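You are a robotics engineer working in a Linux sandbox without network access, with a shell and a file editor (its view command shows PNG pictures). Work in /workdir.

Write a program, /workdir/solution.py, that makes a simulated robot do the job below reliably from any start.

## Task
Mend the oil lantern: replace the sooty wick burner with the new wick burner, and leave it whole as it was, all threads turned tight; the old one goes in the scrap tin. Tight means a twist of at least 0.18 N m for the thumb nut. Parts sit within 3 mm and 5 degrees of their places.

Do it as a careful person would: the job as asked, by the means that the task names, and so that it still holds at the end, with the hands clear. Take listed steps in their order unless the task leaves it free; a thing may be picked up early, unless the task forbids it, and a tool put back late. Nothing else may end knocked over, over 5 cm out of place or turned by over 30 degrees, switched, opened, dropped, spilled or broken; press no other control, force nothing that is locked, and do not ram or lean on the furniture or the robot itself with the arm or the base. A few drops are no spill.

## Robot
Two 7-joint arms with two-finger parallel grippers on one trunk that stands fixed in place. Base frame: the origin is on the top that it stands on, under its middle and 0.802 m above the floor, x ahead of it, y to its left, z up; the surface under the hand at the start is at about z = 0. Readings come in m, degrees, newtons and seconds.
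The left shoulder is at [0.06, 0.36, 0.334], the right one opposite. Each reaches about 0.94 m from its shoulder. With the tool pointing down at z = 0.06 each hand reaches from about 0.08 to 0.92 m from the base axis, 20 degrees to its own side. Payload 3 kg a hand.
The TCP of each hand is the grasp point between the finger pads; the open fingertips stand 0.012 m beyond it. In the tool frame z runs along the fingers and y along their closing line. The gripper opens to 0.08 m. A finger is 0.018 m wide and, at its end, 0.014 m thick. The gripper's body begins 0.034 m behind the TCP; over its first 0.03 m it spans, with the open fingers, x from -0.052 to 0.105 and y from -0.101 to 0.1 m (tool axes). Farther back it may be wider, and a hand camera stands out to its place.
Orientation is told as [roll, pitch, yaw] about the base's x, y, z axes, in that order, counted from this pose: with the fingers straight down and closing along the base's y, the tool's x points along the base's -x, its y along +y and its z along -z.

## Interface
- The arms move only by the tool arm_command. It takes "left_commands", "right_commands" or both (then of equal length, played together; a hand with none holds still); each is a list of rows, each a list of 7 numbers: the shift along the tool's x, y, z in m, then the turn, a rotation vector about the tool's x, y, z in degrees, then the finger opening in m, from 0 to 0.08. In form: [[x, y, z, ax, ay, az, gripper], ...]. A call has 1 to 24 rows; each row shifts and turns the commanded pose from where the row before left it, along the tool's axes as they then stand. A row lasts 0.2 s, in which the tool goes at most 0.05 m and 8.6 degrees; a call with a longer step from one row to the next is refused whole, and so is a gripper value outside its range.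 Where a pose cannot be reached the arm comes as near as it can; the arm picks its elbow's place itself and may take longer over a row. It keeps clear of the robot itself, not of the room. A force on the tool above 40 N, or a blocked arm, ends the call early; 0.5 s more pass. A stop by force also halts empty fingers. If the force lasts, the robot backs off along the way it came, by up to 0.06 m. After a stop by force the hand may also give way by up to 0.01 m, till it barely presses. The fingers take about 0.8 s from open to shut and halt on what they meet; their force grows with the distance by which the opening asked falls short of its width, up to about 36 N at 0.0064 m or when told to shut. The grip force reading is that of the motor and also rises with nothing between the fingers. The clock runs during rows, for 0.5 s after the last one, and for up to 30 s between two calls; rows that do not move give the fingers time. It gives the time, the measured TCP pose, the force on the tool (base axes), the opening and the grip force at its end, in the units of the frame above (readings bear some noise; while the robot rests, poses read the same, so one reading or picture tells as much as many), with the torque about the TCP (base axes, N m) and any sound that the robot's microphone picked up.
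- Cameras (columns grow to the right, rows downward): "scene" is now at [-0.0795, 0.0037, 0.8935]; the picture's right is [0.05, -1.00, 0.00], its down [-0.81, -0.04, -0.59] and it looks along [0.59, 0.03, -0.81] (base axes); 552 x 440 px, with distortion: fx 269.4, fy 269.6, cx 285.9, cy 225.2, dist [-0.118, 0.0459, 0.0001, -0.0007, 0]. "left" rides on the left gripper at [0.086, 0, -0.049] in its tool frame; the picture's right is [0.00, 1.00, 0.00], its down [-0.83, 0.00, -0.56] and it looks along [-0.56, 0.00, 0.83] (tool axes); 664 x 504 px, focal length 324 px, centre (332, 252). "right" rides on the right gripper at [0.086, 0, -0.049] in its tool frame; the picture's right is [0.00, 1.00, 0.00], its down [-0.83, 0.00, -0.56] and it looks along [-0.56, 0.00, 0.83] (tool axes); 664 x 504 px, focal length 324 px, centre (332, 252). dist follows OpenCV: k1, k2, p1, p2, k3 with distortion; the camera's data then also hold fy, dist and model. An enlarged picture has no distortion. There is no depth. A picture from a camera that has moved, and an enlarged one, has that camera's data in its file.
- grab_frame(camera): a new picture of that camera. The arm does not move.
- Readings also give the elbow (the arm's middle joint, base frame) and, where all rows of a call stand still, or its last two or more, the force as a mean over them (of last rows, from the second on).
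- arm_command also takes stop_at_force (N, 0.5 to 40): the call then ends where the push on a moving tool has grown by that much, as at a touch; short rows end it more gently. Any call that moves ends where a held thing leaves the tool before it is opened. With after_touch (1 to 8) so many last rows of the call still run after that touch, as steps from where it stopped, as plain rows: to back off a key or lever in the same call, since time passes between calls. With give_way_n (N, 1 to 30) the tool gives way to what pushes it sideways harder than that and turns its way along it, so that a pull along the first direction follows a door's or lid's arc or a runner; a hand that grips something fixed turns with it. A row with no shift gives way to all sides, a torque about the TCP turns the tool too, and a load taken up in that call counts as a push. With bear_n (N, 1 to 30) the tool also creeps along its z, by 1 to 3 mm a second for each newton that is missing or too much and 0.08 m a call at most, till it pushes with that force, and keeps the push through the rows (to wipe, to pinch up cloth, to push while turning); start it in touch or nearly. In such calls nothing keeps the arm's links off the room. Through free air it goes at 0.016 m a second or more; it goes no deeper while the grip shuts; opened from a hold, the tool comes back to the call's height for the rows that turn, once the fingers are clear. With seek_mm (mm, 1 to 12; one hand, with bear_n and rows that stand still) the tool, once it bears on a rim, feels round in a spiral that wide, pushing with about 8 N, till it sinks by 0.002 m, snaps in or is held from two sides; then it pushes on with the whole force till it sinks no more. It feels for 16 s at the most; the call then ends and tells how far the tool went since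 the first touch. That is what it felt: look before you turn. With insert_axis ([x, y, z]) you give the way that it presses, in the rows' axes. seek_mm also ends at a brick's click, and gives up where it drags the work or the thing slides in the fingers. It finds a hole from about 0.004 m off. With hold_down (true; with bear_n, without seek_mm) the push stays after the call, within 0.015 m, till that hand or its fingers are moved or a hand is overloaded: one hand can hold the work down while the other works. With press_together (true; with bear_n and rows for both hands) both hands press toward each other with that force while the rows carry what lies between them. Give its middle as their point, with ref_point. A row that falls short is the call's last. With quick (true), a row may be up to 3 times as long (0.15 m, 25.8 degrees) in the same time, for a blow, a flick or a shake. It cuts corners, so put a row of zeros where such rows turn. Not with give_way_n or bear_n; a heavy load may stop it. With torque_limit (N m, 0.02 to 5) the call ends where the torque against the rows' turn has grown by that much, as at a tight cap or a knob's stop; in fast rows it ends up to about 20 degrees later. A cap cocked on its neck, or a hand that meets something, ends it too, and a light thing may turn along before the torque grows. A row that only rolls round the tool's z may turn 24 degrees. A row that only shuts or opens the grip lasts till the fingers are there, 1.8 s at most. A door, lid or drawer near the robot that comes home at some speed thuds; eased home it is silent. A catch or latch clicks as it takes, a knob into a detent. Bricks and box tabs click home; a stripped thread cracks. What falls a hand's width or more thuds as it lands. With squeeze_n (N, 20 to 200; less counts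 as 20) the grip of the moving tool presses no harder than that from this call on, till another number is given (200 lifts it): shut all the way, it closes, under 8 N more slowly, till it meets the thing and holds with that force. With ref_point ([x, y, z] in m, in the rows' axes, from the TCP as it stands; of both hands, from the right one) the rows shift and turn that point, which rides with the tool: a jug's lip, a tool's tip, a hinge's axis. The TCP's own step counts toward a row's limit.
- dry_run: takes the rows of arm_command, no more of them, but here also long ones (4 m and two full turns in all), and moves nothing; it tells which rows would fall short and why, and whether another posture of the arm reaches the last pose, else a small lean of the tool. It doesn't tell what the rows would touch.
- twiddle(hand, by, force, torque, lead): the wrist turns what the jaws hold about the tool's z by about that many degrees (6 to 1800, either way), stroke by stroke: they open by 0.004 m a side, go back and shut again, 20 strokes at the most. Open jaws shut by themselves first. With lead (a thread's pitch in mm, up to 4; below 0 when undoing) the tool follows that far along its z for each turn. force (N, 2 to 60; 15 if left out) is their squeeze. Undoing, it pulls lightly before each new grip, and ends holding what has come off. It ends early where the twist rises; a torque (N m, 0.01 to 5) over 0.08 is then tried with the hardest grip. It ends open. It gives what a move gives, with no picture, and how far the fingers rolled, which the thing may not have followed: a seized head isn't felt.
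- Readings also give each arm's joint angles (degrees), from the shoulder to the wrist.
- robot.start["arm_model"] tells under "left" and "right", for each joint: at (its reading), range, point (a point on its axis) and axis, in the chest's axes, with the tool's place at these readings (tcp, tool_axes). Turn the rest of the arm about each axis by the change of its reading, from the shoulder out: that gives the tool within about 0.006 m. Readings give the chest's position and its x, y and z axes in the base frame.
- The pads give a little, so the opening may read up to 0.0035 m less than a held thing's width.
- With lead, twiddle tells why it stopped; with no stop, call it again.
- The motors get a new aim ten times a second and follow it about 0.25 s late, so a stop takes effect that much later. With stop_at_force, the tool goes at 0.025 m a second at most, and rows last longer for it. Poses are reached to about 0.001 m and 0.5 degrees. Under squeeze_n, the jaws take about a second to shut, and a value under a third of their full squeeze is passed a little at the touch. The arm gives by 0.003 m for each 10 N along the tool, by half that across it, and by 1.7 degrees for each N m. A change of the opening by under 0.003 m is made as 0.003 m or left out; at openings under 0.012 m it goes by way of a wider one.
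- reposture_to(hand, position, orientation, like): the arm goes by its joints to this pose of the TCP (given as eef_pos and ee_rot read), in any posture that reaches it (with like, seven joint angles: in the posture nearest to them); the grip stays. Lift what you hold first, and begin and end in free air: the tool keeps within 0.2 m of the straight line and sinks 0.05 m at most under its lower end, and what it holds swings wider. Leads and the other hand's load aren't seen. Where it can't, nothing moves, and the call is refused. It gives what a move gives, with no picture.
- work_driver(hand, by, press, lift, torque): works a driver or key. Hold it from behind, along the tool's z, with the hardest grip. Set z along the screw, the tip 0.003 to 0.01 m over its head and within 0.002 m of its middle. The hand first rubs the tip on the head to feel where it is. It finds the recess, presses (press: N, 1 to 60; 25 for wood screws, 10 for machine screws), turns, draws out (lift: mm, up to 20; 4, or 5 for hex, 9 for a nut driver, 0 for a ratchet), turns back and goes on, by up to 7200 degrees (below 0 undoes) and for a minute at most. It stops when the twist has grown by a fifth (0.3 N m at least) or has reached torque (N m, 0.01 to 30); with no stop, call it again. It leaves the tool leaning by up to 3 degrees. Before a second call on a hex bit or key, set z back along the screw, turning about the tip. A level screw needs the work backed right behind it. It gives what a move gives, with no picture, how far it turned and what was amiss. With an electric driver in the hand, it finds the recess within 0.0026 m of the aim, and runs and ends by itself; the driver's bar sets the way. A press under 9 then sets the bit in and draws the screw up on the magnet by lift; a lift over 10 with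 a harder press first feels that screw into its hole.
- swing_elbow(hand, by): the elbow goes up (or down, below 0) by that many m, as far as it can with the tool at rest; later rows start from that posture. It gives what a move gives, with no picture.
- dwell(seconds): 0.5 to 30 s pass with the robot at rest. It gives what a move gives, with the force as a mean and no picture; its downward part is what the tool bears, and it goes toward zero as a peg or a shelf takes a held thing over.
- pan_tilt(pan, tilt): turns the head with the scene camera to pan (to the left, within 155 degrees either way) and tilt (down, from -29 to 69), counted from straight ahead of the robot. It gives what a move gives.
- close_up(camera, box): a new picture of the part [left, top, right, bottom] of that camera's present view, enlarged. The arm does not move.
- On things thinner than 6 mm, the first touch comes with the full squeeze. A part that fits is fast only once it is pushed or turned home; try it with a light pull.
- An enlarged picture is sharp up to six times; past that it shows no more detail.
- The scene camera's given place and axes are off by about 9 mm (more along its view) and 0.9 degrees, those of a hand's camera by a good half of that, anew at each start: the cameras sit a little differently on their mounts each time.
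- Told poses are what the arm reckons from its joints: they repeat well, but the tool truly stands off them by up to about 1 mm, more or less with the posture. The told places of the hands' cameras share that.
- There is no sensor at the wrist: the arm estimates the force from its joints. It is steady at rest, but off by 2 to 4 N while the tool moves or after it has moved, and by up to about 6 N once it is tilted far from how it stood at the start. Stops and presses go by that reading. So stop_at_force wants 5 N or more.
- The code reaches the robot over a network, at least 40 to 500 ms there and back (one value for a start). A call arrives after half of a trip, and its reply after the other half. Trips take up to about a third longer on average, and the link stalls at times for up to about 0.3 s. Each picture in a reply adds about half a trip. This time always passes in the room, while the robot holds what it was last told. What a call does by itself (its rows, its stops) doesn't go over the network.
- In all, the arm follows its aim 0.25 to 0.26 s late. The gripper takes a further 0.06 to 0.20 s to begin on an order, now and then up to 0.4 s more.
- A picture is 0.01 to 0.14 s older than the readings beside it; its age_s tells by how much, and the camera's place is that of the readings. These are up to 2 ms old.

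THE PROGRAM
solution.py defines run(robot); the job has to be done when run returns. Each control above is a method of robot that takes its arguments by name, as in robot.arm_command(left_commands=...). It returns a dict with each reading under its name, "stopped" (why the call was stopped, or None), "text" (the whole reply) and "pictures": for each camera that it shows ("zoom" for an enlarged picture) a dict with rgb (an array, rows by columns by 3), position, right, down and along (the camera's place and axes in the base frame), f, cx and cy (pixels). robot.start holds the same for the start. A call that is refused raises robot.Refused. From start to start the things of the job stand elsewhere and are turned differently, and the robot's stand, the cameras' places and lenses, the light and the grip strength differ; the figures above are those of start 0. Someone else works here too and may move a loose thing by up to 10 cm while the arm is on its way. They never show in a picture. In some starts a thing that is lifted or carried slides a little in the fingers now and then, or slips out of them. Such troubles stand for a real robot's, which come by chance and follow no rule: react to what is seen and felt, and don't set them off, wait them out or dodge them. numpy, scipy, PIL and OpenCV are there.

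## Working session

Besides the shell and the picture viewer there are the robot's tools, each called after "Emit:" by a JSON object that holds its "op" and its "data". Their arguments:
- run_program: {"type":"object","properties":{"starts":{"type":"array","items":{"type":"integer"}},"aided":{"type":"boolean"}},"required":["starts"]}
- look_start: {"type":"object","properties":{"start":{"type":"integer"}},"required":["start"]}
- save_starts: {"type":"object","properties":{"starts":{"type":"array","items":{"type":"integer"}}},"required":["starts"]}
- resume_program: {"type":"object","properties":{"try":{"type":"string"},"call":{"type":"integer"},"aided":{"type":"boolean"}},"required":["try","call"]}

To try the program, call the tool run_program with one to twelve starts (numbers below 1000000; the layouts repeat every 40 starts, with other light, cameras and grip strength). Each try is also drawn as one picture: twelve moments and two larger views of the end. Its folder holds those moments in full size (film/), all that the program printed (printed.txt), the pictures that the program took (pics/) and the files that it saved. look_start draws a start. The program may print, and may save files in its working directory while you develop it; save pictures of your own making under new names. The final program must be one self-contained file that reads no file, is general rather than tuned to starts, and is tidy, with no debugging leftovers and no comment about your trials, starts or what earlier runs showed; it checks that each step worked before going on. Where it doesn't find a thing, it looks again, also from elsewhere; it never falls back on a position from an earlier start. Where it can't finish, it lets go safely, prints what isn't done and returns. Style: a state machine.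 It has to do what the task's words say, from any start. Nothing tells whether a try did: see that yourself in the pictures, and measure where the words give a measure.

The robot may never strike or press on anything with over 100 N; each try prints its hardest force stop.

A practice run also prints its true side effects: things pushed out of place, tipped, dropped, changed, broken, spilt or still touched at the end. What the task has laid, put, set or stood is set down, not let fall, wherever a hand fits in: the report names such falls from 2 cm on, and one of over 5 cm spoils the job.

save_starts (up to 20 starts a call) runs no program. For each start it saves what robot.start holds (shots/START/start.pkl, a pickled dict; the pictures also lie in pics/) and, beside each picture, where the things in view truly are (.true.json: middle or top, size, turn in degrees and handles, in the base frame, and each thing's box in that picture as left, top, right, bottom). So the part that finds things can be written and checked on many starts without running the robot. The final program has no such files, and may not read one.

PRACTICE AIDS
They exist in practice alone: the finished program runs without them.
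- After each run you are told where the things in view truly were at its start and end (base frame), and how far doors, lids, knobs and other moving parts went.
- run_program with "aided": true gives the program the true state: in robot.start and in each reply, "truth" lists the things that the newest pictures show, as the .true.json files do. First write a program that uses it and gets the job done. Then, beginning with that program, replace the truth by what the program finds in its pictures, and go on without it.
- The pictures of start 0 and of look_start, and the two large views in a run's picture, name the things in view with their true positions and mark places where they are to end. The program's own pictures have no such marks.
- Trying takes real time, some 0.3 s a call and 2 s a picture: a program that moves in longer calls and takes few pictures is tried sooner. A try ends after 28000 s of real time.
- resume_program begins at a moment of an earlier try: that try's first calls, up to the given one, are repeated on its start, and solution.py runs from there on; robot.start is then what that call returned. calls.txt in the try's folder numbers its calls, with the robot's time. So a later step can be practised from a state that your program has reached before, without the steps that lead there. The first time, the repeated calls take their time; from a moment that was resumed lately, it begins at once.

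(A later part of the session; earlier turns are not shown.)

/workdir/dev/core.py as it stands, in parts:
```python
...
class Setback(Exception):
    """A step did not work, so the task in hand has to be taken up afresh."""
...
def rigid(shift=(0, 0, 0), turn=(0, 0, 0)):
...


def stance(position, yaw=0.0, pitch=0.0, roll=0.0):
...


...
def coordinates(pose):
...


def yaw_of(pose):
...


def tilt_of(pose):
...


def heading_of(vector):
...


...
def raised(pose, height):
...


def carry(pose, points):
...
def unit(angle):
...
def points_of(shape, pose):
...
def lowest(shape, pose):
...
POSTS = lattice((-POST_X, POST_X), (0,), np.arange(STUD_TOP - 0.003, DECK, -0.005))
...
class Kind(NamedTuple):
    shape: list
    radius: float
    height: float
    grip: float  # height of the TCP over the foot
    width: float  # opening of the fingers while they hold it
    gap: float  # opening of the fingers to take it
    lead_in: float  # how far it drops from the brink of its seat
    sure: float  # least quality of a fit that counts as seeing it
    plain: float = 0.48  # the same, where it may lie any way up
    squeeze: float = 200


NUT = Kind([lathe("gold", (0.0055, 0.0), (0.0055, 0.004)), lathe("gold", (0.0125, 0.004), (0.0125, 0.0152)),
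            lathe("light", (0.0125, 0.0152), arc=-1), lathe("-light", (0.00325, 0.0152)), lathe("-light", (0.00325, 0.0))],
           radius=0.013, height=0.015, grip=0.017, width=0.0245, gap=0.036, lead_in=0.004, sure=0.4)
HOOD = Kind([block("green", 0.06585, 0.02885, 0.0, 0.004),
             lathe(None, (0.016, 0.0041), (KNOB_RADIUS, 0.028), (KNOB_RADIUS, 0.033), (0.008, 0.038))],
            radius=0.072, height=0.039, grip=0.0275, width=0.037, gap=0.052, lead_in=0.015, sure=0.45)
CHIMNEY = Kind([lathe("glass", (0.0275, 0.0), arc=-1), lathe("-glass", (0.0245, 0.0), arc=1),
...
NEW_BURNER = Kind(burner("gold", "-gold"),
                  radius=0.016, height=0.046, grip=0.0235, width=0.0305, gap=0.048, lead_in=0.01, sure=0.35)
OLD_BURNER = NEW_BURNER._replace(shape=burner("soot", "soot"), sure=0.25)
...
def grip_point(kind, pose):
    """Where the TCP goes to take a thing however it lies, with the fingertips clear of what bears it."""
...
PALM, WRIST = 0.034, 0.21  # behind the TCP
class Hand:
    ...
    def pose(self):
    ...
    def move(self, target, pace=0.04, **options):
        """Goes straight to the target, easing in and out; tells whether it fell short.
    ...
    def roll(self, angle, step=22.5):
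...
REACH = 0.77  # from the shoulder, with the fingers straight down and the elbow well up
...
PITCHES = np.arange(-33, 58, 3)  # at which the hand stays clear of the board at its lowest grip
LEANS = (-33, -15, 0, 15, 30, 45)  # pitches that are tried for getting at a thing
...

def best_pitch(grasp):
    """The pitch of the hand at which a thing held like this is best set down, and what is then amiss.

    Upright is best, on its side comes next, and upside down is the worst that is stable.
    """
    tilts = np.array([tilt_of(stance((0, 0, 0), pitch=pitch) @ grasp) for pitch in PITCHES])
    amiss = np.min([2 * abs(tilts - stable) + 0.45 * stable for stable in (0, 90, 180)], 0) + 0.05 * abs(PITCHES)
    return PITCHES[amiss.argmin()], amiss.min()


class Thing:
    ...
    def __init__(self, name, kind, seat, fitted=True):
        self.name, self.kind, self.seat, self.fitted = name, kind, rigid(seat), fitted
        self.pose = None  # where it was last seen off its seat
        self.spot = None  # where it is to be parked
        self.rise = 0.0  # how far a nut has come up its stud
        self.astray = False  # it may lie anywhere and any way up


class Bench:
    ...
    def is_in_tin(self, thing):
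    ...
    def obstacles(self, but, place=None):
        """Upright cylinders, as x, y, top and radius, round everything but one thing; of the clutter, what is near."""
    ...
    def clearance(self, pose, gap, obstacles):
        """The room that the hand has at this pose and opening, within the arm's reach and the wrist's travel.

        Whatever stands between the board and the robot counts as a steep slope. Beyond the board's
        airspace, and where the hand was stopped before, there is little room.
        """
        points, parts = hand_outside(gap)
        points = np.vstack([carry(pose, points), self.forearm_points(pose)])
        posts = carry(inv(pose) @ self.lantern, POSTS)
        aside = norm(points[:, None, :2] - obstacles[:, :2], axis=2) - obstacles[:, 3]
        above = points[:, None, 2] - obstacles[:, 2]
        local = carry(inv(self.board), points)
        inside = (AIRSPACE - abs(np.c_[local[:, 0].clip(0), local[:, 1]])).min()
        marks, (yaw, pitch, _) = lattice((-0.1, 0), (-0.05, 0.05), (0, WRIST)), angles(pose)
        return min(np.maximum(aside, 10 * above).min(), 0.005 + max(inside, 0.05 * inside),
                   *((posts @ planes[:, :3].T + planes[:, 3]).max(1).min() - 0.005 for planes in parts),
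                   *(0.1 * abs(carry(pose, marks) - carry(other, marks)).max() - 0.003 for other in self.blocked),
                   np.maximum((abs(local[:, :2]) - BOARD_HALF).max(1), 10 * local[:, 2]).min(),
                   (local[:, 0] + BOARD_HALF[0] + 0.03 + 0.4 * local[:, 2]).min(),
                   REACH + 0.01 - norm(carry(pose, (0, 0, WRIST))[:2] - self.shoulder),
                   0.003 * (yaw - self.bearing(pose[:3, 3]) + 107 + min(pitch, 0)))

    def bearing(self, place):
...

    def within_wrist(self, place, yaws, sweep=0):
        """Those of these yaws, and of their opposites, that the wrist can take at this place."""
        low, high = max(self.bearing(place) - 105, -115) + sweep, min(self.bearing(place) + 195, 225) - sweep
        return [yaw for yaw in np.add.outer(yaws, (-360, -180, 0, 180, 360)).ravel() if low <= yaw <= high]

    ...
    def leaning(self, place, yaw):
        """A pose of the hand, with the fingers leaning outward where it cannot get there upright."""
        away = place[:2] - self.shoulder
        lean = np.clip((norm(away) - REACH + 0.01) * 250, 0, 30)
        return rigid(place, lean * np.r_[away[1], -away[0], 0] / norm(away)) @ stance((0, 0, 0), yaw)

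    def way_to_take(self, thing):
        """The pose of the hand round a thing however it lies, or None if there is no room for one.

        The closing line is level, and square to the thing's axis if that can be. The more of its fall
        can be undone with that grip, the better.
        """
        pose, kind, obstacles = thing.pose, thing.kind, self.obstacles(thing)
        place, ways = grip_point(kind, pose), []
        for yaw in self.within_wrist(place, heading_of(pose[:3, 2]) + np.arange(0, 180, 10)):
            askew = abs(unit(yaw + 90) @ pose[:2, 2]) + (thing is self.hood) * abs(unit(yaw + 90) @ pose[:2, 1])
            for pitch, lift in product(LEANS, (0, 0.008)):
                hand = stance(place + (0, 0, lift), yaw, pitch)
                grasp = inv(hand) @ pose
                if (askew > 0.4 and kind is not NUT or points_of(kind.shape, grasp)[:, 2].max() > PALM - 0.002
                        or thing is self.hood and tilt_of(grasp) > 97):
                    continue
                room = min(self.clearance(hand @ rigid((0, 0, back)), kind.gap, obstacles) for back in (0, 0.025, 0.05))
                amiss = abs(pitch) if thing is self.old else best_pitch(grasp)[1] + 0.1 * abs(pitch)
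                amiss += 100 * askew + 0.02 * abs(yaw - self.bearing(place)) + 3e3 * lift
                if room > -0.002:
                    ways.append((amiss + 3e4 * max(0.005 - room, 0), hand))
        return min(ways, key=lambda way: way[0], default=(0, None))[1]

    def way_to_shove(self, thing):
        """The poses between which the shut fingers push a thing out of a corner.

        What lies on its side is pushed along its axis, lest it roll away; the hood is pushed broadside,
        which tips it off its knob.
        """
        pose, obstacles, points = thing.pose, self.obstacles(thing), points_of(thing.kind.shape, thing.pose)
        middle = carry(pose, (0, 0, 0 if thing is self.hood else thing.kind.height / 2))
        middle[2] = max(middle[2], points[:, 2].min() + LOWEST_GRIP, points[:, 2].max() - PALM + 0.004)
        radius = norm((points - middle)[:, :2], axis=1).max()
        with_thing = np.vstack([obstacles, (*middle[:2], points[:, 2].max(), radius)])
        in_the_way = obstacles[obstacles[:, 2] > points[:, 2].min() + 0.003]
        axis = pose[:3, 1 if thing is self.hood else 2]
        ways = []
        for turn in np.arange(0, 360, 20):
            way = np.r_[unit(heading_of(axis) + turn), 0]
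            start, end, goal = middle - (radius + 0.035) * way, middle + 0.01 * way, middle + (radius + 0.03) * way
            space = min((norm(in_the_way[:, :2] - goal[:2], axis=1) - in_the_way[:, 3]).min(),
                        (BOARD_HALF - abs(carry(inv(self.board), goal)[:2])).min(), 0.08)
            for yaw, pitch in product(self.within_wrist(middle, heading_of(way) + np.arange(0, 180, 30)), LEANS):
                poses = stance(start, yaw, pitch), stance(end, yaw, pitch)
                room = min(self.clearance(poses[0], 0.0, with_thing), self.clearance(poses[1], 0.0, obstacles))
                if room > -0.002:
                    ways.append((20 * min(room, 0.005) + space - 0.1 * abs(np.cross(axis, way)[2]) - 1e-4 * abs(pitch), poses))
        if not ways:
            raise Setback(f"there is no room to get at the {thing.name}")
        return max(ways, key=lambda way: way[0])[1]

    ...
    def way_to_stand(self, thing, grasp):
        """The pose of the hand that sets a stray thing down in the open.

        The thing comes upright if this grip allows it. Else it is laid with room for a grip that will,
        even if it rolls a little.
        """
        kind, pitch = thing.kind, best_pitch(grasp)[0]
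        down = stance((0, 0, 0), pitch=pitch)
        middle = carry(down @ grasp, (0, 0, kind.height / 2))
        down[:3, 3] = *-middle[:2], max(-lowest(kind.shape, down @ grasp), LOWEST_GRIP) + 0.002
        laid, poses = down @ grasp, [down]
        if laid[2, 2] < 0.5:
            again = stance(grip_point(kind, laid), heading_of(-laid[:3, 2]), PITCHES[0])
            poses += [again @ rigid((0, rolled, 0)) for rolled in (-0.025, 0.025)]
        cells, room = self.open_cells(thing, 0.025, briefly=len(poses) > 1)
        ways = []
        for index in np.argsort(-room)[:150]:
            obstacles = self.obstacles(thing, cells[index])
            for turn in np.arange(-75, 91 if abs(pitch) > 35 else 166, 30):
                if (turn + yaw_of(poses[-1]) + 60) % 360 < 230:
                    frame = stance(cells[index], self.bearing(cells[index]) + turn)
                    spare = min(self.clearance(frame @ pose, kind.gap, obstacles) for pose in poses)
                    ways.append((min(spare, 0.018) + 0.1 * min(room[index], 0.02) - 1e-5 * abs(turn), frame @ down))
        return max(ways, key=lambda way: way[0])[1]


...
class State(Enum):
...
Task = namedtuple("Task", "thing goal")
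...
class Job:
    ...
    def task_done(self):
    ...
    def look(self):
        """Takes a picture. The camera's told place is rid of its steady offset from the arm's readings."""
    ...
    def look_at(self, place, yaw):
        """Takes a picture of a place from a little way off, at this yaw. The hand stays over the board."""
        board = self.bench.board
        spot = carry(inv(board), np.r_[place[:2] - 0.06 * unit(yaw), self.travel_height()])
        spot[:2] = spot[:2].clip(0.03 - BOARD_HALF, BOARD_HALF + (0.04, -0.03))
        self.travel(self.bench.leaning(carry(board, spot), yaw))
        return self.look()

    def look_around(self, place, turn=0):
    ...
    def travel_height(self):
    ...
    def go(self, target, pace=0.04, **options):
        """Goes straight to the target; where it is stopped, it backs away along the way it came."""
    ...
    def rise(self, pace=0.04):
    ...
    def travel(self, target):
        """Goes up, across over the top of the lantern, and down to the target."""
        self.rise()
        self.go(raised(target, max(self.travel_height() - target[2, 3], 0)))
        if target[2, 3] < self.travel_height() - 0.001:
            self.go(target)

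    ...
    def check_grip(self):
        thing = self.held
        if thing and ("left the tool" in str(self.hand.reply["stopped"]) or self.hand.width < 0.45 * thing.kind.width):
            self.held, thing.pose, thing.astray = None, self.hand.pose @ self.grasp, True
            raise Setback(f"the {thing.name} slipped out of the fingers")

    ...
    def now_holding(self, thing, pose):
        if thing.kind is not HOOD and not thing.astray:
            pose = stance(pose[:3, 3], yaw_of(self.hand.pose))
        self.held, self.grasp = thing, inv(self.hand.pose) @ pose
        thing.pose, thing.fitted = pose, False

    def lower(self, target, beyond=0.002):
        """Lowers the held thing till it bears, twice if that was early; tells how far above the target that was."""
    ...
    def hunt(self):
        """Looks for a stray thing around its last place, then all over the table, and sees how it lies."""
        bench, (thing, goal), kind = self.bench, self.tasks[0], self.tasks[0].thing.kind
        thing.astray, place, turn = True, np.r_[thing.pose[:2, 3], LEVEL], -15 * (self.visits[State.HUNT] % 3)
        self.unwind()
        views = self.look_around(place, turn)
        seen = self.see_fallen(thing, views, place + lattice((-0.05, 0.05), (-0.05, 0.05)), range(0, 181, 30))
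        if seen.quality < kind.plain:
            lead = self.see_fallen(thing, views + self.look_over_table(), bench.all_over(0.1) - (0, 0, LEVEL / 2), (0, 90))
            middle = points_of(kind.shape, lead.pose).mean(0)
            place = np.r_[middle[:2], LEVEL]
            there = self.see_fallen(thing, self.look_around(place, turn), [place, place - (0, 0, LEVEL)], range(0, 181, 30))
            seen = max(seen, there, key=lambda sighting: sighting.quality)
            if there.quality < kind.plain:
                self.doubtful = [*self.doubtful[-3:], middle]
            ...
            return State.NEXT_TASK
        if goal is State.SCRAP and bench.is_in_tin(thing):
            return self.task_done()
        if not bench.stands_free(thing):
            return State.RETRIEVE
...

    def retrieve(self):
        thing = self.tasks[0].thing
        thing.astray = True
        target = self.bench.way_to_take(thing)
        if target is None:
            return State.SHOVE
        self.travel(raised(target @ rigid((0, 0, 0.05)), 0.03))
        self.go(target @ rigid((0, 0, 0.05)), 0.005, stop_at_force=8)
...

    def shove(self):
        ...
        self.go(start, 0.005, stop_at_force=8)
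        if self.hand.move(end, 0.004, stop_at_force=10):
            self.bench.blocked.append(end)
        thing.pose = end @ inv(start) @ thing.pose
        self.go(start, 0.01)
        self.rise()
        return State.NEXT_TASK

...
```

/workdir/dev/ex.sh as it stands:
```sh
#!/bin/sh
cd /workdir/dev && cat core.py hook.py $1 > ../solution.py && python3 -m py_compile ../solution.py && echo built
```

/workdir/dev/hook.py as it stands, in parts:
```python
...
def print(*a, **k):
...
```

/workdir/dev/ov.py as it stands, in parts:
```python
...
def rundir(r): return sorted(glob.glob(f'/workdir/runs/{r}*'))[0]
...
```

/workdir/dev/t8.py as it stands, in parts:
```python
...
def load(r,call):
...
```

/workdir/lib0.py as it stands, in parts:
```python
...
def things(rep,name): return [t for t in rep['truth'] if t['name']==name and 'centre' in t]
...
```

```bash
cd /workdir/dev; python3 - <<'EOF'
s=open('core.py').read()
def rep(a,b,n=1):
    global s
    assert s.count(a)==n,(a,s.count(a))
    s=s.replace(a,b)
rep('''    squeeze: float = 200

''','''    squeeze: float = 200
    rights: float = 20  # greatest tilt from which it comes upright by itself
    rests: tuple = (90, 180)  # tilts at which it stays

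''')
rep("gap=0.052, lead_in=0.015, sure=0.45)","gap=0.052, lead_in=0.015, sure=0.45,\n            rights=45, rests=(110, 154))")
rep('''def best_pitch(grasp):''','''def best_pitch(kind, grasp):''')
rep('''    amiss = np.min([2 * abs(tilts - stable) + 0.45 * stable for stable in (0, 90, 180)], 0) + 0.05 * abs(PITCHES)
''','''    amiss = np.min([40 * tilts / kind.rights, *(2 * abs(tilts - rest) + 0.45 * rest for rest in kind.rests)], 0)
    amiss += 0.05 * abs(PITCHES)
''')
rep("best_pitch(grasp)[1]","best_pitch(kind, grasp)[1]")
rep("kind, pitch = thing.kind, best_pitch(grasp)[0]","kind, pitch = thing.kind, best_pitch(thing.kind, grasp)[0]")
rep('''                poses = stance(start, yaw, pitch), stance(end, yaw, pitch)
                room = min(self.clearance(poses[0], 0.0, with_thing), self.clearance(poses[1], 0.0, obstacles))
                if room > -0.002:
                    ways.append((20 * min(room, 0.005) + space - 0.1 * abs(np.cross(axis, way)[2]) - 1e-4 * abs(pitch), poses))
''','''                poses = [stance(place, yaw, pitch) for place in np.linspace(start, end, 6)]
                room = self.clearance(poses[0], 0.0, with_thing)
                for along in poses[:0:-1]:
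                    room = min(room, self.clearance(along, 0.0, obstacles)) if room > -0.002 else room
                if room > -0.002:
                    merit = 20 * min(room, 0.005) + space - 0.1 * abs(np.cross(axis, way)[2]) - 1e-4 * abs(pitch)
                    ways.append((merit, (poses[0], poses[-1])))
''')
open('core.py','w').write(s)
EOF
cat > t19.py <<'EOF'
from t8 import *
r=sys.argv[1]
S=pickle.load(open(rundir(r)+'/snaps.pkl','rb'))
for call in map(int,sys.argv[2:]):
    d=S[call];b=load(r,call); thing=b.things[d['tasks'][0][0]]; kind=thing.kind
    print(call,d['state'],thing.name,np.round(points_of(kind.shape,thing.pose).mean(0),3),'tilt',round(tilt_of(thing.pose)),'head',round(heading_of(thing.pose[:3,2])),'L',np.round(coordinates(b.lantern),3))
    t=time.time();h=b.way_to_take(thing)
    print('  take',None if h is None else (np.round(coordinates(h),3),best_pitch(kind,inv(h)@thing.pose),round(b.clearance(h,kind.gap,b.obstacles(thing)),4)),round(time.time()-t,1))
    if h is None:
        t=time.time()
        try:
            s,e=b.way_to_shove(thing);print('  shove',np.round(coordinates(s),3),np.round(coordinates(e),3),round(time.time()-t,1))
        except Setback as x: print('  ',x)
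EOF
head -20 ov.py; python3 t19.py 040_start58 271 299 319 390 406
```

```text
# overlay recorded fits: python3 ov.py run cols scale rec[,rec..]   (rec or rec:viewindex, or pN for a bare picture)
import sys,json,glob,pickle,cv2,numpy as np
from core import *
sys.path.insert(0,'/workdir')
from mont import mont
np.set_printoptions(precision=4,suppress=True,linewidth=200)
LENS0=np.array([[0,0.8271,0.562,-0.086],[1,0,0,0],[0,0.562,-0.8271,0.049],[0,0,0,1]])
def rundir(r): return sorted(glob.glob(f'/workdir/runs/{r}*'))[0]
def picture(run,n):
    ns=[int(l.split()[0]) for l in open(run+'/calls.txt') if 'grab_frame' in l or 'close_up' in l]
    F=[x for x in sorted(glob.glob(f'{run}/pics/*.png'),key=lambda x:int(x.split('/')[-1].split('_')[0])) if not x.split('/')[-1].startswith('000')]
    assert len(ns)==len(F),(len(ns),len(F))
    f=F[ns.index(n)]
    p=json.load(open(f[:-3]+'json'));p['rgb']=cv2.imread(f)[:,:,::-1];return p
def mkview(run,d):
    v=View(picture(run,d['n']),d['hand'] if 'hand' in d else d['told']@inv(LENS0),inv(d['told'])@d['camera'],d['grey']);v.screens=[Hull(c) for c in d['screens']];return v
def recs(run): return pickle.load(open(run+'/recs.pkl','rb'))
def draw(v,shape,pose,scale=2,label=''):
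    im=cv2.resize((np.clip(v.rgb*185,0,255)).astype(np.uint8)[:,:,::-1],None,fx=scale,fy=scale,interpolation=cv2.INTER_CUBIC)
    for cue,X,N in v.outline(shape,pose):
271 retrieve hood [ 0.515 -0.196  0.03 ] tilt 109 head 78 L [ 0.599 -0.042  0.01  96.985  0.     0.   ]
  take (array([ 0.515, -0.193,  0.029, 77.538, 30.   , -0.   ]), (np.int64(-33), np.float64(42.891091039689584)), np.float64(0.0098)) 0.1
299 retrieve hood [ 0.639 -0.239  0.03 ] tilt 110 head -115 L [ 0.599 -0.042  0.01  96.985  0.     0.   ]
  take (array([  0.637,  -0.241,   0.029,  65.168, -33.   ,   0.   ]), (np.int64(57), np.float64(20.276808940313565)), np.float64(0.0443)) 0.1
319 retrieve hood [ 0.603 -0.25   0.03 ] tilt 109 head -153 L [ 0.599 -0.042  0.01  96.985  0.     0.   ]
  take (array([  0.601,  -0.251,   0.029,  26.885, -33.   ,   0.   ]), (np.int64(57), np.float64(20.07883157999181)), np.float64(0.0415)) 0.1
390 shove sooty burner [ 0.617 -0.022  0.072] tilt 119 head 46 L [ 0.599 -0.042  0.01  97.347  0.     0.   ]
  take None 1.6
  shove [  0.634  -0.08    0.073 196.151 -33.      0.   ] [  0.615  -0.012   0.073 196.151 -33.      0.   ] 7.7
406 shove sooty burner [ 0.628 -0.023  0.072] tilt 118 head 38 L [ 0.599 -0.042  0.01  97.347  0.     0.   ]
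  take None 1.7
  shove [  0.686  -0.004   0.073 108.44  -15.      0.   ] [  0.619  -0.026   0.073 108.44  -15.      0.   ] 7.8
```

```bash
cd /workdir/dev; cat > x5.py <<'EOF'
from t8 import *
b=load('040_start58',390);thing=b.old;pose=thing.pose;kind=thing.kind;obs=b.obstacles(thing)
for sh in (-0.006,0,0.005):
  place=grip_point(kind,pose)+sh*pose[:3,2]
  for gap in (0.04,0.048,0.06):
    out=[]
    for yaw in b.within_wrist(place, heading_of(pose[:3, 2]) + np.arange(0, 180, 10)):
        askew=abs(unit(yaw + 90) @ pose[:2, 2])
        for pitch in LEANS:
            hand=stance(place,yaw,pitch); g=inv(hand)@pose
            need=abs(points_of(kind.shape,g)[abs(points_of(kind.shape,g)[:,0])<0.01][:,1]).max()
            room=min(b.clearance(hand @ rigid((0, 0, back)), gap, obs) for back in (0, 0.025, 0.05))
            if room>-0.002 and need<gap/2-0.002: out.append((round(askew,2),round(yaw),pitch,round(room*1000)))
    print(sh,gap,sorted(out)[:6])
EOF
python3 x5.py | sed 's/np.float64//g'
```

```text
-0.006 0.04 []
-0.006 0.048 [((0.56), 6, 30, -1), ((0.56), 186, -33, 0)]
-0.006 0.06 [((0.56), 6, 30, -1), ((0.56), 186, -33, 0)]
0 0.04 []
0 0.048 [((0.56), 6, 30, 1)]
0 0.06 [((0.56), 6, 30, 1)]
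0.005 0.04 []
0.005 0.048 []
0.005 0.06 []
```

```bash
cd /workdir/dev; python3 - <<'EOF'
s=open('core.py').read()
def rep(a,b,n=1):
    global s
    assert s.count(a)==n,(a,s.count(a))
    s=s.replace(a,b)
rep('''    rights: float = 20  # greatest tilt from which it comes upright by itself
''','''    askew: float = 0.4  # how far from square to its axis it can be gripped, as a sine
    rights: float = 20  # greatest tilt from which it comes upright by itself
''')
rep("gap=0.036, lead_in=0.004, sure=0.4)","gap=0.036, lead_in=0.004, sure=0.4, askew=1)")
rep("gap=0.048, lead_in=0.01, sure=0.35)","gap=0.048, lead_in=0.01, sure=0.35, askew=0.6)")
rep("if (askew > 0.4 and kind is not NUT or points_of","if (askew > kind.askew or points_of")
rep('''        in_the_way = obstacles[obstacles[:, 2] > points[:, 2].min() + 0.003]
''','''        in_the_way = obstacles[obstacles[:, 2] > points[:, 2].min() + 0.003]
        posts = carry(self.lantern, POSTS)
''')
rep('''            space = min((norm(in_the_way[:, :2] - goal[:2], axis=1) - in_the_way[:, 3]).min(),
''','''            space = min((norm(in_the_way[:, :2] - goal[:2], axis=1) - in_the_way[:, 3]).min(),
                        4 * (norm(posts - (middle + goal) / 2, axis=1).min() - radius),
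''')
# look_at within reach
rep('''        self.travel(self.bench.leaning(carry(board, spot), yaw))
        return self.look()
''','''        self.travel(self.bench.leaning(carry(board, spot), yaw))
        return self.look()
''')
rep('''        """A pose of the hand, with the fingers leaning outward where it cannot get there upright."""
        away = place[:2] - self.shoulder
        lean = np.clip((norm(away) - REACH + 0.01) * 250, 0, 30)
        return rigid(place, lean * np.r_[away[1], -away[0], 0] / norm(away)) @ stance((0, 0, 0), yaw)
''','''        """The pose of the hand at a place, or as near as it gets, with the fingers leaning outward if it is far."""
        way, distance = unit(self.bearing(place)), min(norm(place[:2] - self.shoulder), REACH + 0.11)
        lean = max(distance - REACH + 0.01, 0) * 250
        return rigid((*self.shoulder + distance * way, place[2]), (lean * way[1], -lean * way[0], 0)) @ stance((0, 0, 0), yaw)
''')
# fell flag
rep('''        self.astray = False  # it may lie anywhere and any way up
''','''        self.astray = False  # it may lie anywhere and any way up
        self.fell = False  # it came to lie where it does by a fall
''')
rep('''            self.held, thing.pose, thing.astray = None, self.hand.pose @ self.grasp, True
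''','''            self.held, thing.pose, thing.astray, thing.fell = None, self.hand.pose @ self.grasp, True, True
''')
rep('''        thing.pose, thing.fitted = pose, False

''','''        thing.pose, thing.fitted, thing.fell = pose, False, False

''')
rep('''        if goal is State.SCRAP and bench.is_in_tin(thing):
            return self.task_done()
''','''        if goal is State.SCRAP and bench.is_in_tin(thing):
            return State.RETRIEVE if thing.fell and bench.way_to_take(thing) is not None else self.task_done()
''')
rep('''        thing = self.tasks[0].thing
        thing.astray = True
        target = self.bench.way_to_take(thing)
        if target is None:
            return State.SHOVE
''','''        thing, chimney = self.tasks[0].thing, self.bench.chimney
        thing.astray = True
        target = self.bench.way_to_take(thing)
        if target is None:
            if thing is not chimney and not chimney.fitted and norm((chimney.pose - thing.pose)[:2, 3]) < 0.12:
                self.tasks.insert(0, Task(chimney, State.PARK))
                raise Setback(f"the chimney stands too near the {thing.name}")
            return State.SHOVE
''')
rep('''        thing.pose = end @ inv(start) @ thing.pose
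        self.go(start, 0.01)
''','''        thing.pose, self.lantern_lost = end @ inv(start) @ thing.pose, True
        self.go(start, 0.01)
''')
open('core.py','w').write(s)
EOF
python3 t19.py 040_start58 390 406;  N=30 python3 rc.py 040_start57 | cut -c1-200
```

```text
390 shove sooty burner [ 0.617 -0.022  0.072] tilt 119 head 46 L [ 0.599 -0.042  0.01  97.347  0.     0.   ]
  take (array([ 0.618, -0.022,  0.073,  6.151, 30.   ,  0.   ]), (np.int64(-6), np.float64(41.39782612075892)), np.float64(0.0012)) 3.0
406 shove sooty burner [ 0.628 -0.023  0.072] tilt 118 head 38 L [ 0.599 -0.042  0.01  97.347  0.     0.   ]
  take (array([ 0.629, -0.023,  0.073,  8.44 , 15.   ,  0.   ]), (np.int64(-15), np.float64(43.62991951145588)), np.float64(0.0038)) 3.4
--- 040_start57
   #122 PARK  J13,14,8,116,-2,50,10  heard: thud
TESTDROP first thumb nut False 0.101434522776441
PARK: the first thumb nut slipped out of the fingers #123 at [614, -148, 232]
    [44] q0.61 5.5s tilt4 head-57 mid[ 614. -147. 18.] T n(614,-148,10 y67) n(618,-6,155 y58)
   RETRIEVE@130
   STAND_UP@137
STAND_UP: the first thumb nut slipped out of the fingers #138 at [683, -400, 232]
    [46] q0.89 6.0s tilt1 head171 mid[ 684. -401. 18.] T n(684,-401,10 y-109) n(618,-6,155 y58)
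TESTDROP hood True 0.0604495853298704
PARK: the hood slipped out of the fingers #261 at [577, -98, 238]
    [86] q0.81 16.1s tilt154 head175 mid[ 665. -150. 24.] T hd(668,-150,-18 y-23 t154)
   RETRIEVE@268
   SHOVE@268
    [88] q0.70 13.7s tilt154 head-152 mid[ 677. -114. 24.] T hd(679,-113,-16 y-20 t154)
   RETRIEVE@284
   SHOVE@284
    [90] q0.65 13.9s tilt154 head-142 mid[685. -67. 25.] T hd(688,-65,-17 y-9 t155)
   RETRIEVE@300
   SHOVE@300
    [92] q0.67 11.7s tilt137 head-121 mid[690. -43. 28.] T hd(692,-40,-15 y-17 t138)
   RETRIEVE@317
   SHOVE@317
    [94] q0.69 14.1s tilt110 head-112 mid[688. -30. 31.] T hd(691,-25,-1 y-22 t110)
   RETRIEVE@334
   SHOVE@334
SHOVE: the hand was stopped on its way #341 at [724, 59, 203]
    [96] q0.67 14.1s tilt109 head-112 mid[689. -31. 30.] T hd(691,-25,-1 y-22 t110)
   RETRIEVE@349
   SHOVE@349
SHOVE: the hand was stopped on its way #356 at [756, -10, 203]
```

```bash
cd /workdir/dev; python3 - <<'EOF'
s=open('core.py').read()
def rep(a,b,n=1):
    global s
    assert s.count(a)==n,(a,s.count(a))
    s=s.replace(a,b)
rep('''    def way_to_shove(self, thing):
        """The poses between which the shut fingers push a thing out of a corner.

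        What lies on its side is pushed along its axis, lest it roll away; the hood is pushed broadside,
        which tips it off its knob.
        """
''','''    def way_to_tip(self, hood):
        """The poses between which the shut fingers press a long edge of the upturned hood down, or None."""
        obstacles, ways = self.obstacles(hood), []
        for side in (-1, 1):
            edge, way = carry(hood.pose, (0, 0.027 * side, 0)), np.r_[unit(heading_of(side * hood.pose[:3, 1])), 0]
            start, end = edge + (0, 0, 0.03), np.r_[edge[:2], lowest(HOOD.shape, hood.pose) + 0.024] + 0.01 * way
            for yaw in self.within_wrist(edge, [heading_of(way)]):
                poses = self.leaning(start, yaw), self.leaning(end, yaw)
                room = min(self.clearance(pose, 0.0, obstacles) for pose in poses)
                if room > 0:
                    ways.append((min(room, 0.02) - edge[2], poses))
        return max(ways, key=lambda way: way[0], default=(0, None))[1]

    def way_to_shove(self, thing):
        """The poses between which the shut fingers push a thing out of a corner, the way it is least apt to roll."""
''')
rep('''        thing = self.tasks[0].thing
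        start, end = self.bench.way_to_shove(thing)
''','''        bench, thing = self.bench, self.tasks[0].thing
        upturned = thing is bench.hood and tilt_of(thing.pose) > 130
        start, end = upturned and bench.way_to_tip(thing) or bench.way_to_shove(thing)
''')
rep('''        if self.hand.move(end, 0.004, stop_at_force=10):
            self.bench.blocked.append(end)
''','''        if self.hand.move(end, 0.004, stop_at_force=10):
            bench.blocked.append(end)
''')
open('core.py','w').write(s)
EOF
./lg.sh 040_start57 'SHOVE: the hand was stopped' 2 1 L,hd 9 | cut -c1-170; cat inj2.py
```

```text
== RETRIEVE hood t=750 call 334
== SHOVE hood t=750 call 334
#335 770s r 2r (723.8,60.2,202.9) y155.9 p3.5 r-5.3 e[-0.1 -0.1 0.1] [0.3 -0. 0. ] F[-1.1 -0.7 -1.7] Tz-0.1 w0.0/0 J18,51,24,65,-21,61,-115
#336 774s r 19r (692.2,-22.0,202.9) y52.5 p24.3 r-2.7 e[0.1 -0.1 -0.2] [0.2 -0.3 -0.1] F[1.6 -0.9 -2.4] Tz0.03 w0.0/0 J31,61,2,40,-12,100,-21
#337 775s r 19r (660.7,-104.2,203.0) y-50.8 p45.0 r-0.0 e[28.5 77. -0.2] [97.1 -19.7 -2.6] F[1.4 0.6 -1.4] Tz-0.02 w0.0/0 J31,71,0,22,-10,111,-18
#338 776s r 18r (660.8,-104.2,203.0) y-50.8 p45.0 r0.0 e[26. 73.6 -0.2] [94.6 -19.2 -2.3] F[2.3 1.1 -2.1] Tz-0.08 w0.0/0 J32,65,-5,32,-4,107,-16
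#339 777s r 17r (660.7,-104.2,203.0) y-50.8 p45.0 r-0.0 e[24.3 71.1 -0.5] [91.8 -18.7 -2.4] F[2. 2.2 -2.4] Tz-0.07 w0.0/0 J32,68,-6,27,-2,110,-14
#340 778s r 17r (660.7,-104.2,203.0) y-50.8 p45.0 r0.0 e[22.8 69.2 -1. ] [89.6 -18.4 -2.3] F[1.8 1.2 -0.2] Tz-0.06 w0.0/0 J31,68,-6,26,-1,111,-12
#341 784s r 20r (723.8,60.2,202.8) y155.9 p3.5 r-5.3 e[-0.1 -0.8 0.1] [-0.1 -0. 0.3] F[1.6 -0.3 -1.8] Tz-0.05 w0.0/0 J23,50,15,65,-13,60,-118 stop20
!!!! SHOVE: the hand was stopped on its way
== NEXT_TASK hood t=784 call 341
#342 785s r 2r (723.7,59.4,202.9) y155.8 p3.5 r-5.0 e[0. 0. -0.1] [0. 0. 0.] F[1.6 -0.4 -1.6] Tz-0.06 w52.4/52 J23,50,15,65,-13,60,-118

# ======== test drops over the lantern ========
_PLAN = None
def _plan(s):
    rng = np.random.default_rng(int(abs(s.robot.start['right_eef_pos'][0]) * 1e4) + _SEED)
    return {int(10 - k): rng.uniform(0.1, 1) for k in rng.choice(_TASKS, _COUNT, replace=False)}
_go = Job.go
def _go2(s, target, pace=0.04, **o):
    global _PLAN
    if _PLAN is None: _PLAN = _plan(s); _log('plan', _PLAN)
    way = (target - s.hand.aim)[:3, 3]
    if s.held and abs(way[2]) > 0.021 and norm(way[:2]) < 0.01 and len(s.tasks) in _PLAN and norm((target - s.bench.lantern)[:2, 3]) < 0.07:
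        share = _PLAN.pop(len(s.tasks))
        c = coordinates(s.hand.aim); c += share * (coordinates(target) - c)
        _go(s, stance(c[:3], *c[3:]), pace)
        if s.held:
            s.hand.grip(min(s.held.kind.gap + 0.01, 0.08)); s.hand.move(raised(s.hand.aim, max(0.03, s.travel_height() - s.hand.aim[2, 3]))); s.hand.grip(0.0)
            _log('TESTDROP', s.held.name, share)
            s.held.pose = stance(c[:3], *c[3:]) @ s.grasp
            s.check_grip()
    return _go(s, target, pace, **o)
Job.go = _go2
_SEED, _COUNT, _TASKS = 0, 3, list(range(10))
```

```bash
cd /workdir/dev; python3 - <<'EOF'
s=open('core.py').read()
def rep(a,b,n=1):
    global s
    assert s.count(a)==n,(a,s.count(a))
    s=s.replace(a,b)
rep('''        """Goes up, across over the top of the lantern, and down to the target."""
        self.rise()
        self.go(raised(target, max(self.travel_height() - target[2, 3], 0)))
''','''        """Goes up, across over the top of the lantern, and down to the target. Far out, the hand comes in to turn."""
        self.rise()
        bench, start, end = self.bench, self.hand.aim, raised(target, max(self.travel_height() - target[2, 3], 0))
        way = np.linspace(coordinates(start), coordinates(end), 9)[1:-1]
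        if any(bench.spare_reach(stance(point[:3], *point[3:])) < -0.01 for point in way):
            for pose in (start, end):
                self.go(stance(bench.drawn_in(pose[:3, 3], REACH - 0.03), yaw_of(pose)))
        self.go(end)
''')
rep('''                   REACH + 0.01 - norm(carry(pose, (0, 0, WRIST))[:2] - self.shoulder),
''','''                   self.spare_reach(pose),
''')
rep('''    def within_wrist(self''','''    def spare_reach(self, pose):
        return REACH + 0.01 - norm(carry(pose, (0, 0, WRIST))[:2] - self.shoulder)

    def drawn_in(self, place, distance):
        """The nearest place that is no farther than this from the shoulder."""
        return np.r_[self.shoulder + min(norm(place[:2] - self.shoulder), distance) * unit(self.bearing(place)), place[2]]

    def within_wrist(self''')
rep('''        way, distance = unit(self.bearing(place)), min(norm(place[:2] - self.shoulder), REACH + 0.11)
        lean = max(distance - REACH + 0.01, 0) * 250
        return rigid((*self.shoulder + distance * way, place[2]), (lean * way[1], -lean * way[0], 0)) @ stance((0, 0, 0), yaw)
''','''        place = self.drawn_in(place, REACH + 0.11)
        lean = 250 * max(norm(place[:2] - self.shoulder) - REACH + 0.01, 0)
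        return rigid(place, (*lean * unit(self.bearing(place) - 90), 0)) @ stance((0, 0, 0), yaw)
''')
open('core.py','w').write(s)
EOF
sed -i '$ d' inj.py; echo '_SEED, _COUNT, _TASKS, _NEAR, _TUMBLE = 1, 2, [2, 7], (0.05, 0.09), 0.8' >> inj.py; ./ex.sh inj.py
```

```text
built
```

Emit:
{"op": "run_program", "data": {"starts": [56,57,58,55,54,53], "aided": true}}

```text
start 56: the program ran to its end; ended at 2011 s after 574 calls; force stops 0; side effects: lantern hood on the floor; picture: runs/041_start56/film.png
truly, at the start (base frame, m): lantern base middle [0.726, -0.222, 0.088], turned 61.0 degrees; new wick burner middle [0.613, -0.361, 0.033], turned -116.0 degrees; glass chimney middle [0.726, -0.222, 0.1], turned 61.0 degrees; lantern hood middle [0.726, -0.222, 0.17], turned 61.0 degrees; thumb nut middle [0.701, -0.268, 0.163], turned 61.0 degrees; thumb nut middle [0.751, -0.177, 0.163], turned 61.0 degrees; sooty wick burner middle [0.726, -0.222, 0.073], turned 61.0 degrees; scrap tin top [0.6, -0.034, 0.014], turned 24.0 degrees; lantern leaflet middle [0.32, -0.242, 0.133], turned 92.0 degrees; scrap tin middle [0.6, -0.034, 0.025], turned 24.0 degrees; tea towel middle [0.302, -0.579, 0.023], its own corners [[0.409, -0.589, 0.003], [0.346, -0.486, 0.004], [0.346, -0.55, 0.061], [0.174, -0.734, 0.008]], 23% lying open
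truly, at the end (base frame, m): lantern base middle [0.724, -0.22, 0.088], turned 60.0 degrees; new wick burner middle [0.613, -0.361, 0.033], turned -116.0 degrees; glass chimney middle [0.724, -0.219, 0.1], turned 60.0 degrees; lantern hood middle [0.912, -0.292, -0.783], turned -63.0 degrees; thumb nut middle [0.538, -0.285, 0.018], turned 64.0 degrees; thumb nut middle [0.539, -0.165, 0.018], turned 78.0 degrees; sooty wick burner middle [0.724, -0.22, 0.073], turned 60.0 degrees; scrap tin top [0.6, -0.034, 0.014], turned 24.0 degrees; lantern leaflet middle [0.32, -0.242, 0.133], turned 92.0 degrees
PARK: the hood slipped out of the fingers
HUNT: cannot find the hood
HUNT: cannot find the hood
HUNT: cannot find the hood
HUNT: cannot find the hood
HUNT: cannot find the hood
HUNT: cannot find the hood
HUNT: cannot find the hood
HUNT: cannot find the hood
HUNT: cannot find the hood
HUNT: cannot find the hood
HUNT: cannot find the hood
HUNT: cannot find the hood
HUNT: cannot find the hood
HUNT: cannot find the hood
HUNT: cannot find the hood
HUNT: cannot find the hood
Not done: park the hood.
Not done: park the chimney.
Not done: scrap the sooty burner.
Not done: fit the new burner.
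Not done: fit the chimney.
Not done: fit the hood.
Not done: fit the first thumb nut.
Not done: fit the second thumb nut.

start 57: the program ran to its end; ended at 2496 s after 1109 calls; force stops 0; side effects: none; picture: runs/041_start57/film.png
truly, at the start (base frame, m): lantern base middle [0.592, -0.049, 0.088], turned 59.0 degrees; new wick burner middle [0.592, -0.282, 0.033], turned 27.0 degrees; glass chimney middle [0.592, -0.049, 0.1], turned 59.0 degrees; lantern hood middle [0.592, -0.049, 0.17], turned 59.0 degrees; thumb nut middle [0.566, -0.094, 0.163], turned 59.0 degrees; thumb nut middle [0.619, -0.005, 0.163], turned 59.0 degrees; sooty wick burner middle [0.592, -0.049, 0.073], turned 59.0 degrees; scrap tin top [0.599, 0.23, 0.014], turned 89.0 degrees; scrap tin middle [0.599, 0.23, 0.025], turned 89.0 degrees; grey work board middle [0.581, -0.1, 0.01], turned 89.0 degrees
truly, at the end (base frame, m): lantern base middle [0.59, -0.046, 0.088], turned 56.0 degrees; new wick burner middle [0.589, -0.046, 0.073], turned 37.0 degrees; glass chimney middle [0.589, -0.046, 0.1], turned 47.0 degrees; lantern hood middle [0.589, -0.046, 0.17], turned -124.0 degrees; thumb nut middle [0.561, -0.089, 0.163], turned 146.0 degrees; thumb nut middle [0.619, -0.003, 0.163], turned 120.0 degrees; sooty wick burner middle [0.603, 0.235, 0.037], turned 35.0 degrees; scrap tin top [0.599, 0.23, 0.014], turned 89.0 degrees
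PARK: the first thumb nut slipped out of the fingers
PARK: the hood slipped out of the fingers
PICK_UP: the chimney does not stand where it should
FIT: the hood slipped out of the fingers
The lantern is mended.

start 58: the program ran to its end; ended at 2250 s after 746 calls; force stops 2, the hardest at 40 N; side effects: none; picture: runs/041_start58/film.png
truly, at the start (base frame, m): lantern base middle [0.6, -0.04, 0.088], turned 97.0 degrees; new wick burner middle [0.631, -0.43, 0.033], turned -162.0 degrees; glass chimney middle [0.6, -0.04, 0.1], turned 97.0 degrees; lantern hood middle [0.6, -0.04, 0.17], turned 97.0 degrees; thumb nut middle [0.606, -0.092, 0.163], turned 97.0 degrees; thumb nut middle [0.594, 0.011, 0.163], turned 97.0 degrees; sooty wick burner middle [0.6, -0.04, 0.073], turned 97.0 degrees; scrap tin top [0.594, 0.162, 0.014], turned 91.0 degrees; scrap tin middle [0.594, 0.162, 0.025], turned 91.0 degrees; grey work board middle [0.584, -0.168, 0.01], turned 91.0 degrees; lantern leaflet middle [0.261, -0.172, 0.133], turned 86.0 degrees
truly, at the end (base frame, m): lantern base middle [0.603, -0.037, 0.088], turned 95.0 degrees; new wick burner middle [0.631, -0.43, 0.033], turned -162.0 degrees; glass chimney middle [0.604, -0.036, 0.1], turned 89.0 degrees; lantern hood middle [0.507, -0.025, 0.03], turned 163.0 degrees; thumb nut middle [0.712, -0.258, 0.018], turned 65.0 degrees; thumb nut middle [0.713, -0.337, 0.018], turned 56.0 degrees; sooty wick burner middle [0.603, -0.037, 0.073], turned 95.0 degrees; scrap tin top [0.594, 0.162, 0.014], turned 91.0 degrees; lantern leaflet middle [0.26, -0.172, 0.133], turned 87.0 degrees
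PARK: the hood slipped out of the fingers
SHOVE: the hand was stopped on its way
SHOVE: the hand was stopped on its way
Not done: park the hood.
Not done: park the chimney.
Not done: scrap the sooty burner.
Not done: fit the new burner.
Not done: fit the chimney.
Not done: fit the hood.
Not done: fit the first thumb nut.
Not done: fit the second thumb nut.

start 55: the program ran to its end; ended at 1676 s after 750 calls; force stops 0; side effects: none; picture: runs/041_start55/film.png
truly, at the start (base frame, m): lantern base middle [0.561, -0.101, 0.088], turned 100.0 degrees; new wick burner middle [0.766, -0.219, 0.033], turned -172.0 degrees; glass chimney middle [0.561, -0.101, 0.1], turned 100.0 degrees; lantern hood middle [0.561, -0.101, 0.17], turned 100.0 degrees; thumb nut middle [0.57, -0.152, 0.163], turned 100.0 degrees; thumb nut middle [0.552, -0.05, 0.163], turned 100.0 degrees; sooty wick burner middle [0.561, -0.101, 0.073], turned 100.0 degrees; scrap tin top [0.651, 0.167, 0.014], turned 90.0 degrees; scrap tin middle [0.651, 0.167, 0.025], turned 90.0 degrees; lantern leaflet middle [0.304, -0.06, 0.133], turned 93.0 degrees; grey work board middle [0.637, -0.163, 0.01], turned 90.0 degrees
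truly, at the end (base frame, m): lantern base middle [0.56, -0.098, 0.088], turned 99.0 degrees; new wick burner middle [0.559, -0.099, 0.073], turned -89.0 degrees; glass chimney middle [0.56, -0.099, 0.1], turned 98.0 degrees; lantern hood middle [0.559, -0.099, 0.17], turned -81.0 degrees; thumb nut middle [0.568, -0.15, 0.163], turned 142.0 degrees; thumb nut middle [0.552, -0.047, 0.163], turned -34.0 degrees; sooty wick burner middle [0.655, 0.173, 0.037], turned 35.0 degrees; scrap tin top [0.651, 0.167, 0.014], turned 90.0 degrees
PARK: the hood slipped out of the fingers
FIT: the hood slipped out of the fingers
The lantern is mended.

start 54: the program ran to its end; ended at 1502 s after 781 calls; force stops 0; side effects: none; picture: runs/041_start54/film.png
truly, at the start (base frame, m): lantern base middle [0.681, -0.138, 0.088], turned 59.0 degrees; new wick burner middle [0.594, -0.309, 0.033], turned 66.0 degrees; glass chimney middle [0.681, -0.138, 0.1], turned 59.0 degrees; lantern hood middle [0.681, -0.138, 0.17], turned 59.0 degrees; thumb nut middle [0.654, -0.183, 0.163], turned 59.0 degrees; thumb nut middle [0.707, -0.094, 0.163], turned 59.0 degrees; sooty wick burner middle [0.681, -0.138, 0.073], turned 59.0 degrees; scrap tin top [0.646, 0.223, 0.014], turned 91.0 degrees; scrap tin middle [0.646, 0.223, 0.025], turned 91.0 degrees; lantern leaflet middle [0.298, -0.127, 0.133], turned 98.0 degrees; grey work board middle [0.634, -0.107, 0.01], turned 91.0 degrees
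truly, at the end (base frame, m): lantern base middle [0.679, -0.135, 0.088], turned 59.0 degrees; new wick burner middle [0.68, -0.135, 0.073], turned 84.0 degrees; glass chimney middle [0.68, -0.135, 0.1], turned 59.0 degrees; lantern hood middle [0.68, -0.135, 0.17], turned -121.0 degrees; thumb nut middle [0.652, -0.18, 0.163], turned 125.0 degrees; thumb nut middle [0.706, -0.091, 0.163], turned 121.0 degrees; sooty wick burner middle [0.652, 0.229, 0.037], turned 36.0 degrees; scrap tin top [0.646, 0.223, 0.014], turned 91.0 degrees; lantern leaflet middle [0.298, -0.127, 0.133], turned 98.0 degrees
PARK: the hood slipped out of the fingers
FIT: the hood slipped out of the fingers
The lantern is mended.

start 53: the program ran to its end; ended at 1599 s after 815 calls; force stops 0; side effects: none; picture: runs/041_start53/film.png
truly, at the start (base frame, m): lantern base middle [0.575, -0.103, 0.088], turned 113.0 degrees; new wick burner middle [0.68, -0.431, 0.033], turned 169.0 degrees; glass chimney middle [0.575, -0.103, 0.1], turned 113.0 degrees; lantern hood middle [0.575, -0.103, 0.17], turned 113.0 degrees; thumb nut middle [0.596, -0.151, 0.163], turned 113.0 degrees; thumb nut middle [0.555, -0.055, 0.163], turned 113.0 degrees; sooty wick burner middle [0.575, -0.103, 0.073], turned 113.0 degrees; scrap tin top [0.608, 0.176, 0.014], turned 90.0 degrees; scrap tin middle [0.608, 0.176, 0.025], turned 90.0 degrees; lantern leaflet middle [0.274, -0.144, 0.133], turned 84.0 degrees; grey work board middle [0.592, -0.154, 0.01], turned 90.0 degrees
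truly, at the end (base frame, m): lantern base middle [0.575, -0.102, 0.088], turned 111.0 degrees; new wick burner middle [0.575, -0.101, 0.073], turned -68.0 degrees; glass chimney middle [0.575, -0.101, 0.1], turned 111.0 degrees; lantern hood middle [0.575, -0.101, 0.17], turned -69.0 degrees; thumb nut middle [0.594, -0.15, 0.163], turned 165.0 degrees; thumb nut middle [0.556, -0.053, 0.163], turned 162.0 degrees; sooty wick burner middle [0.609, 0.179, 0.037], turned 35.0 degrees; scrap tin top [0.608, 0.177, 0.014], turned 90.0 degrees; lantern leaflet middle [0.274, -0.144, 0.133], turned 84.0 degrees
PARK: the hood slipped out of the fingers
FIT: the hood slipped out of the fingers
The lantern is mended.
```

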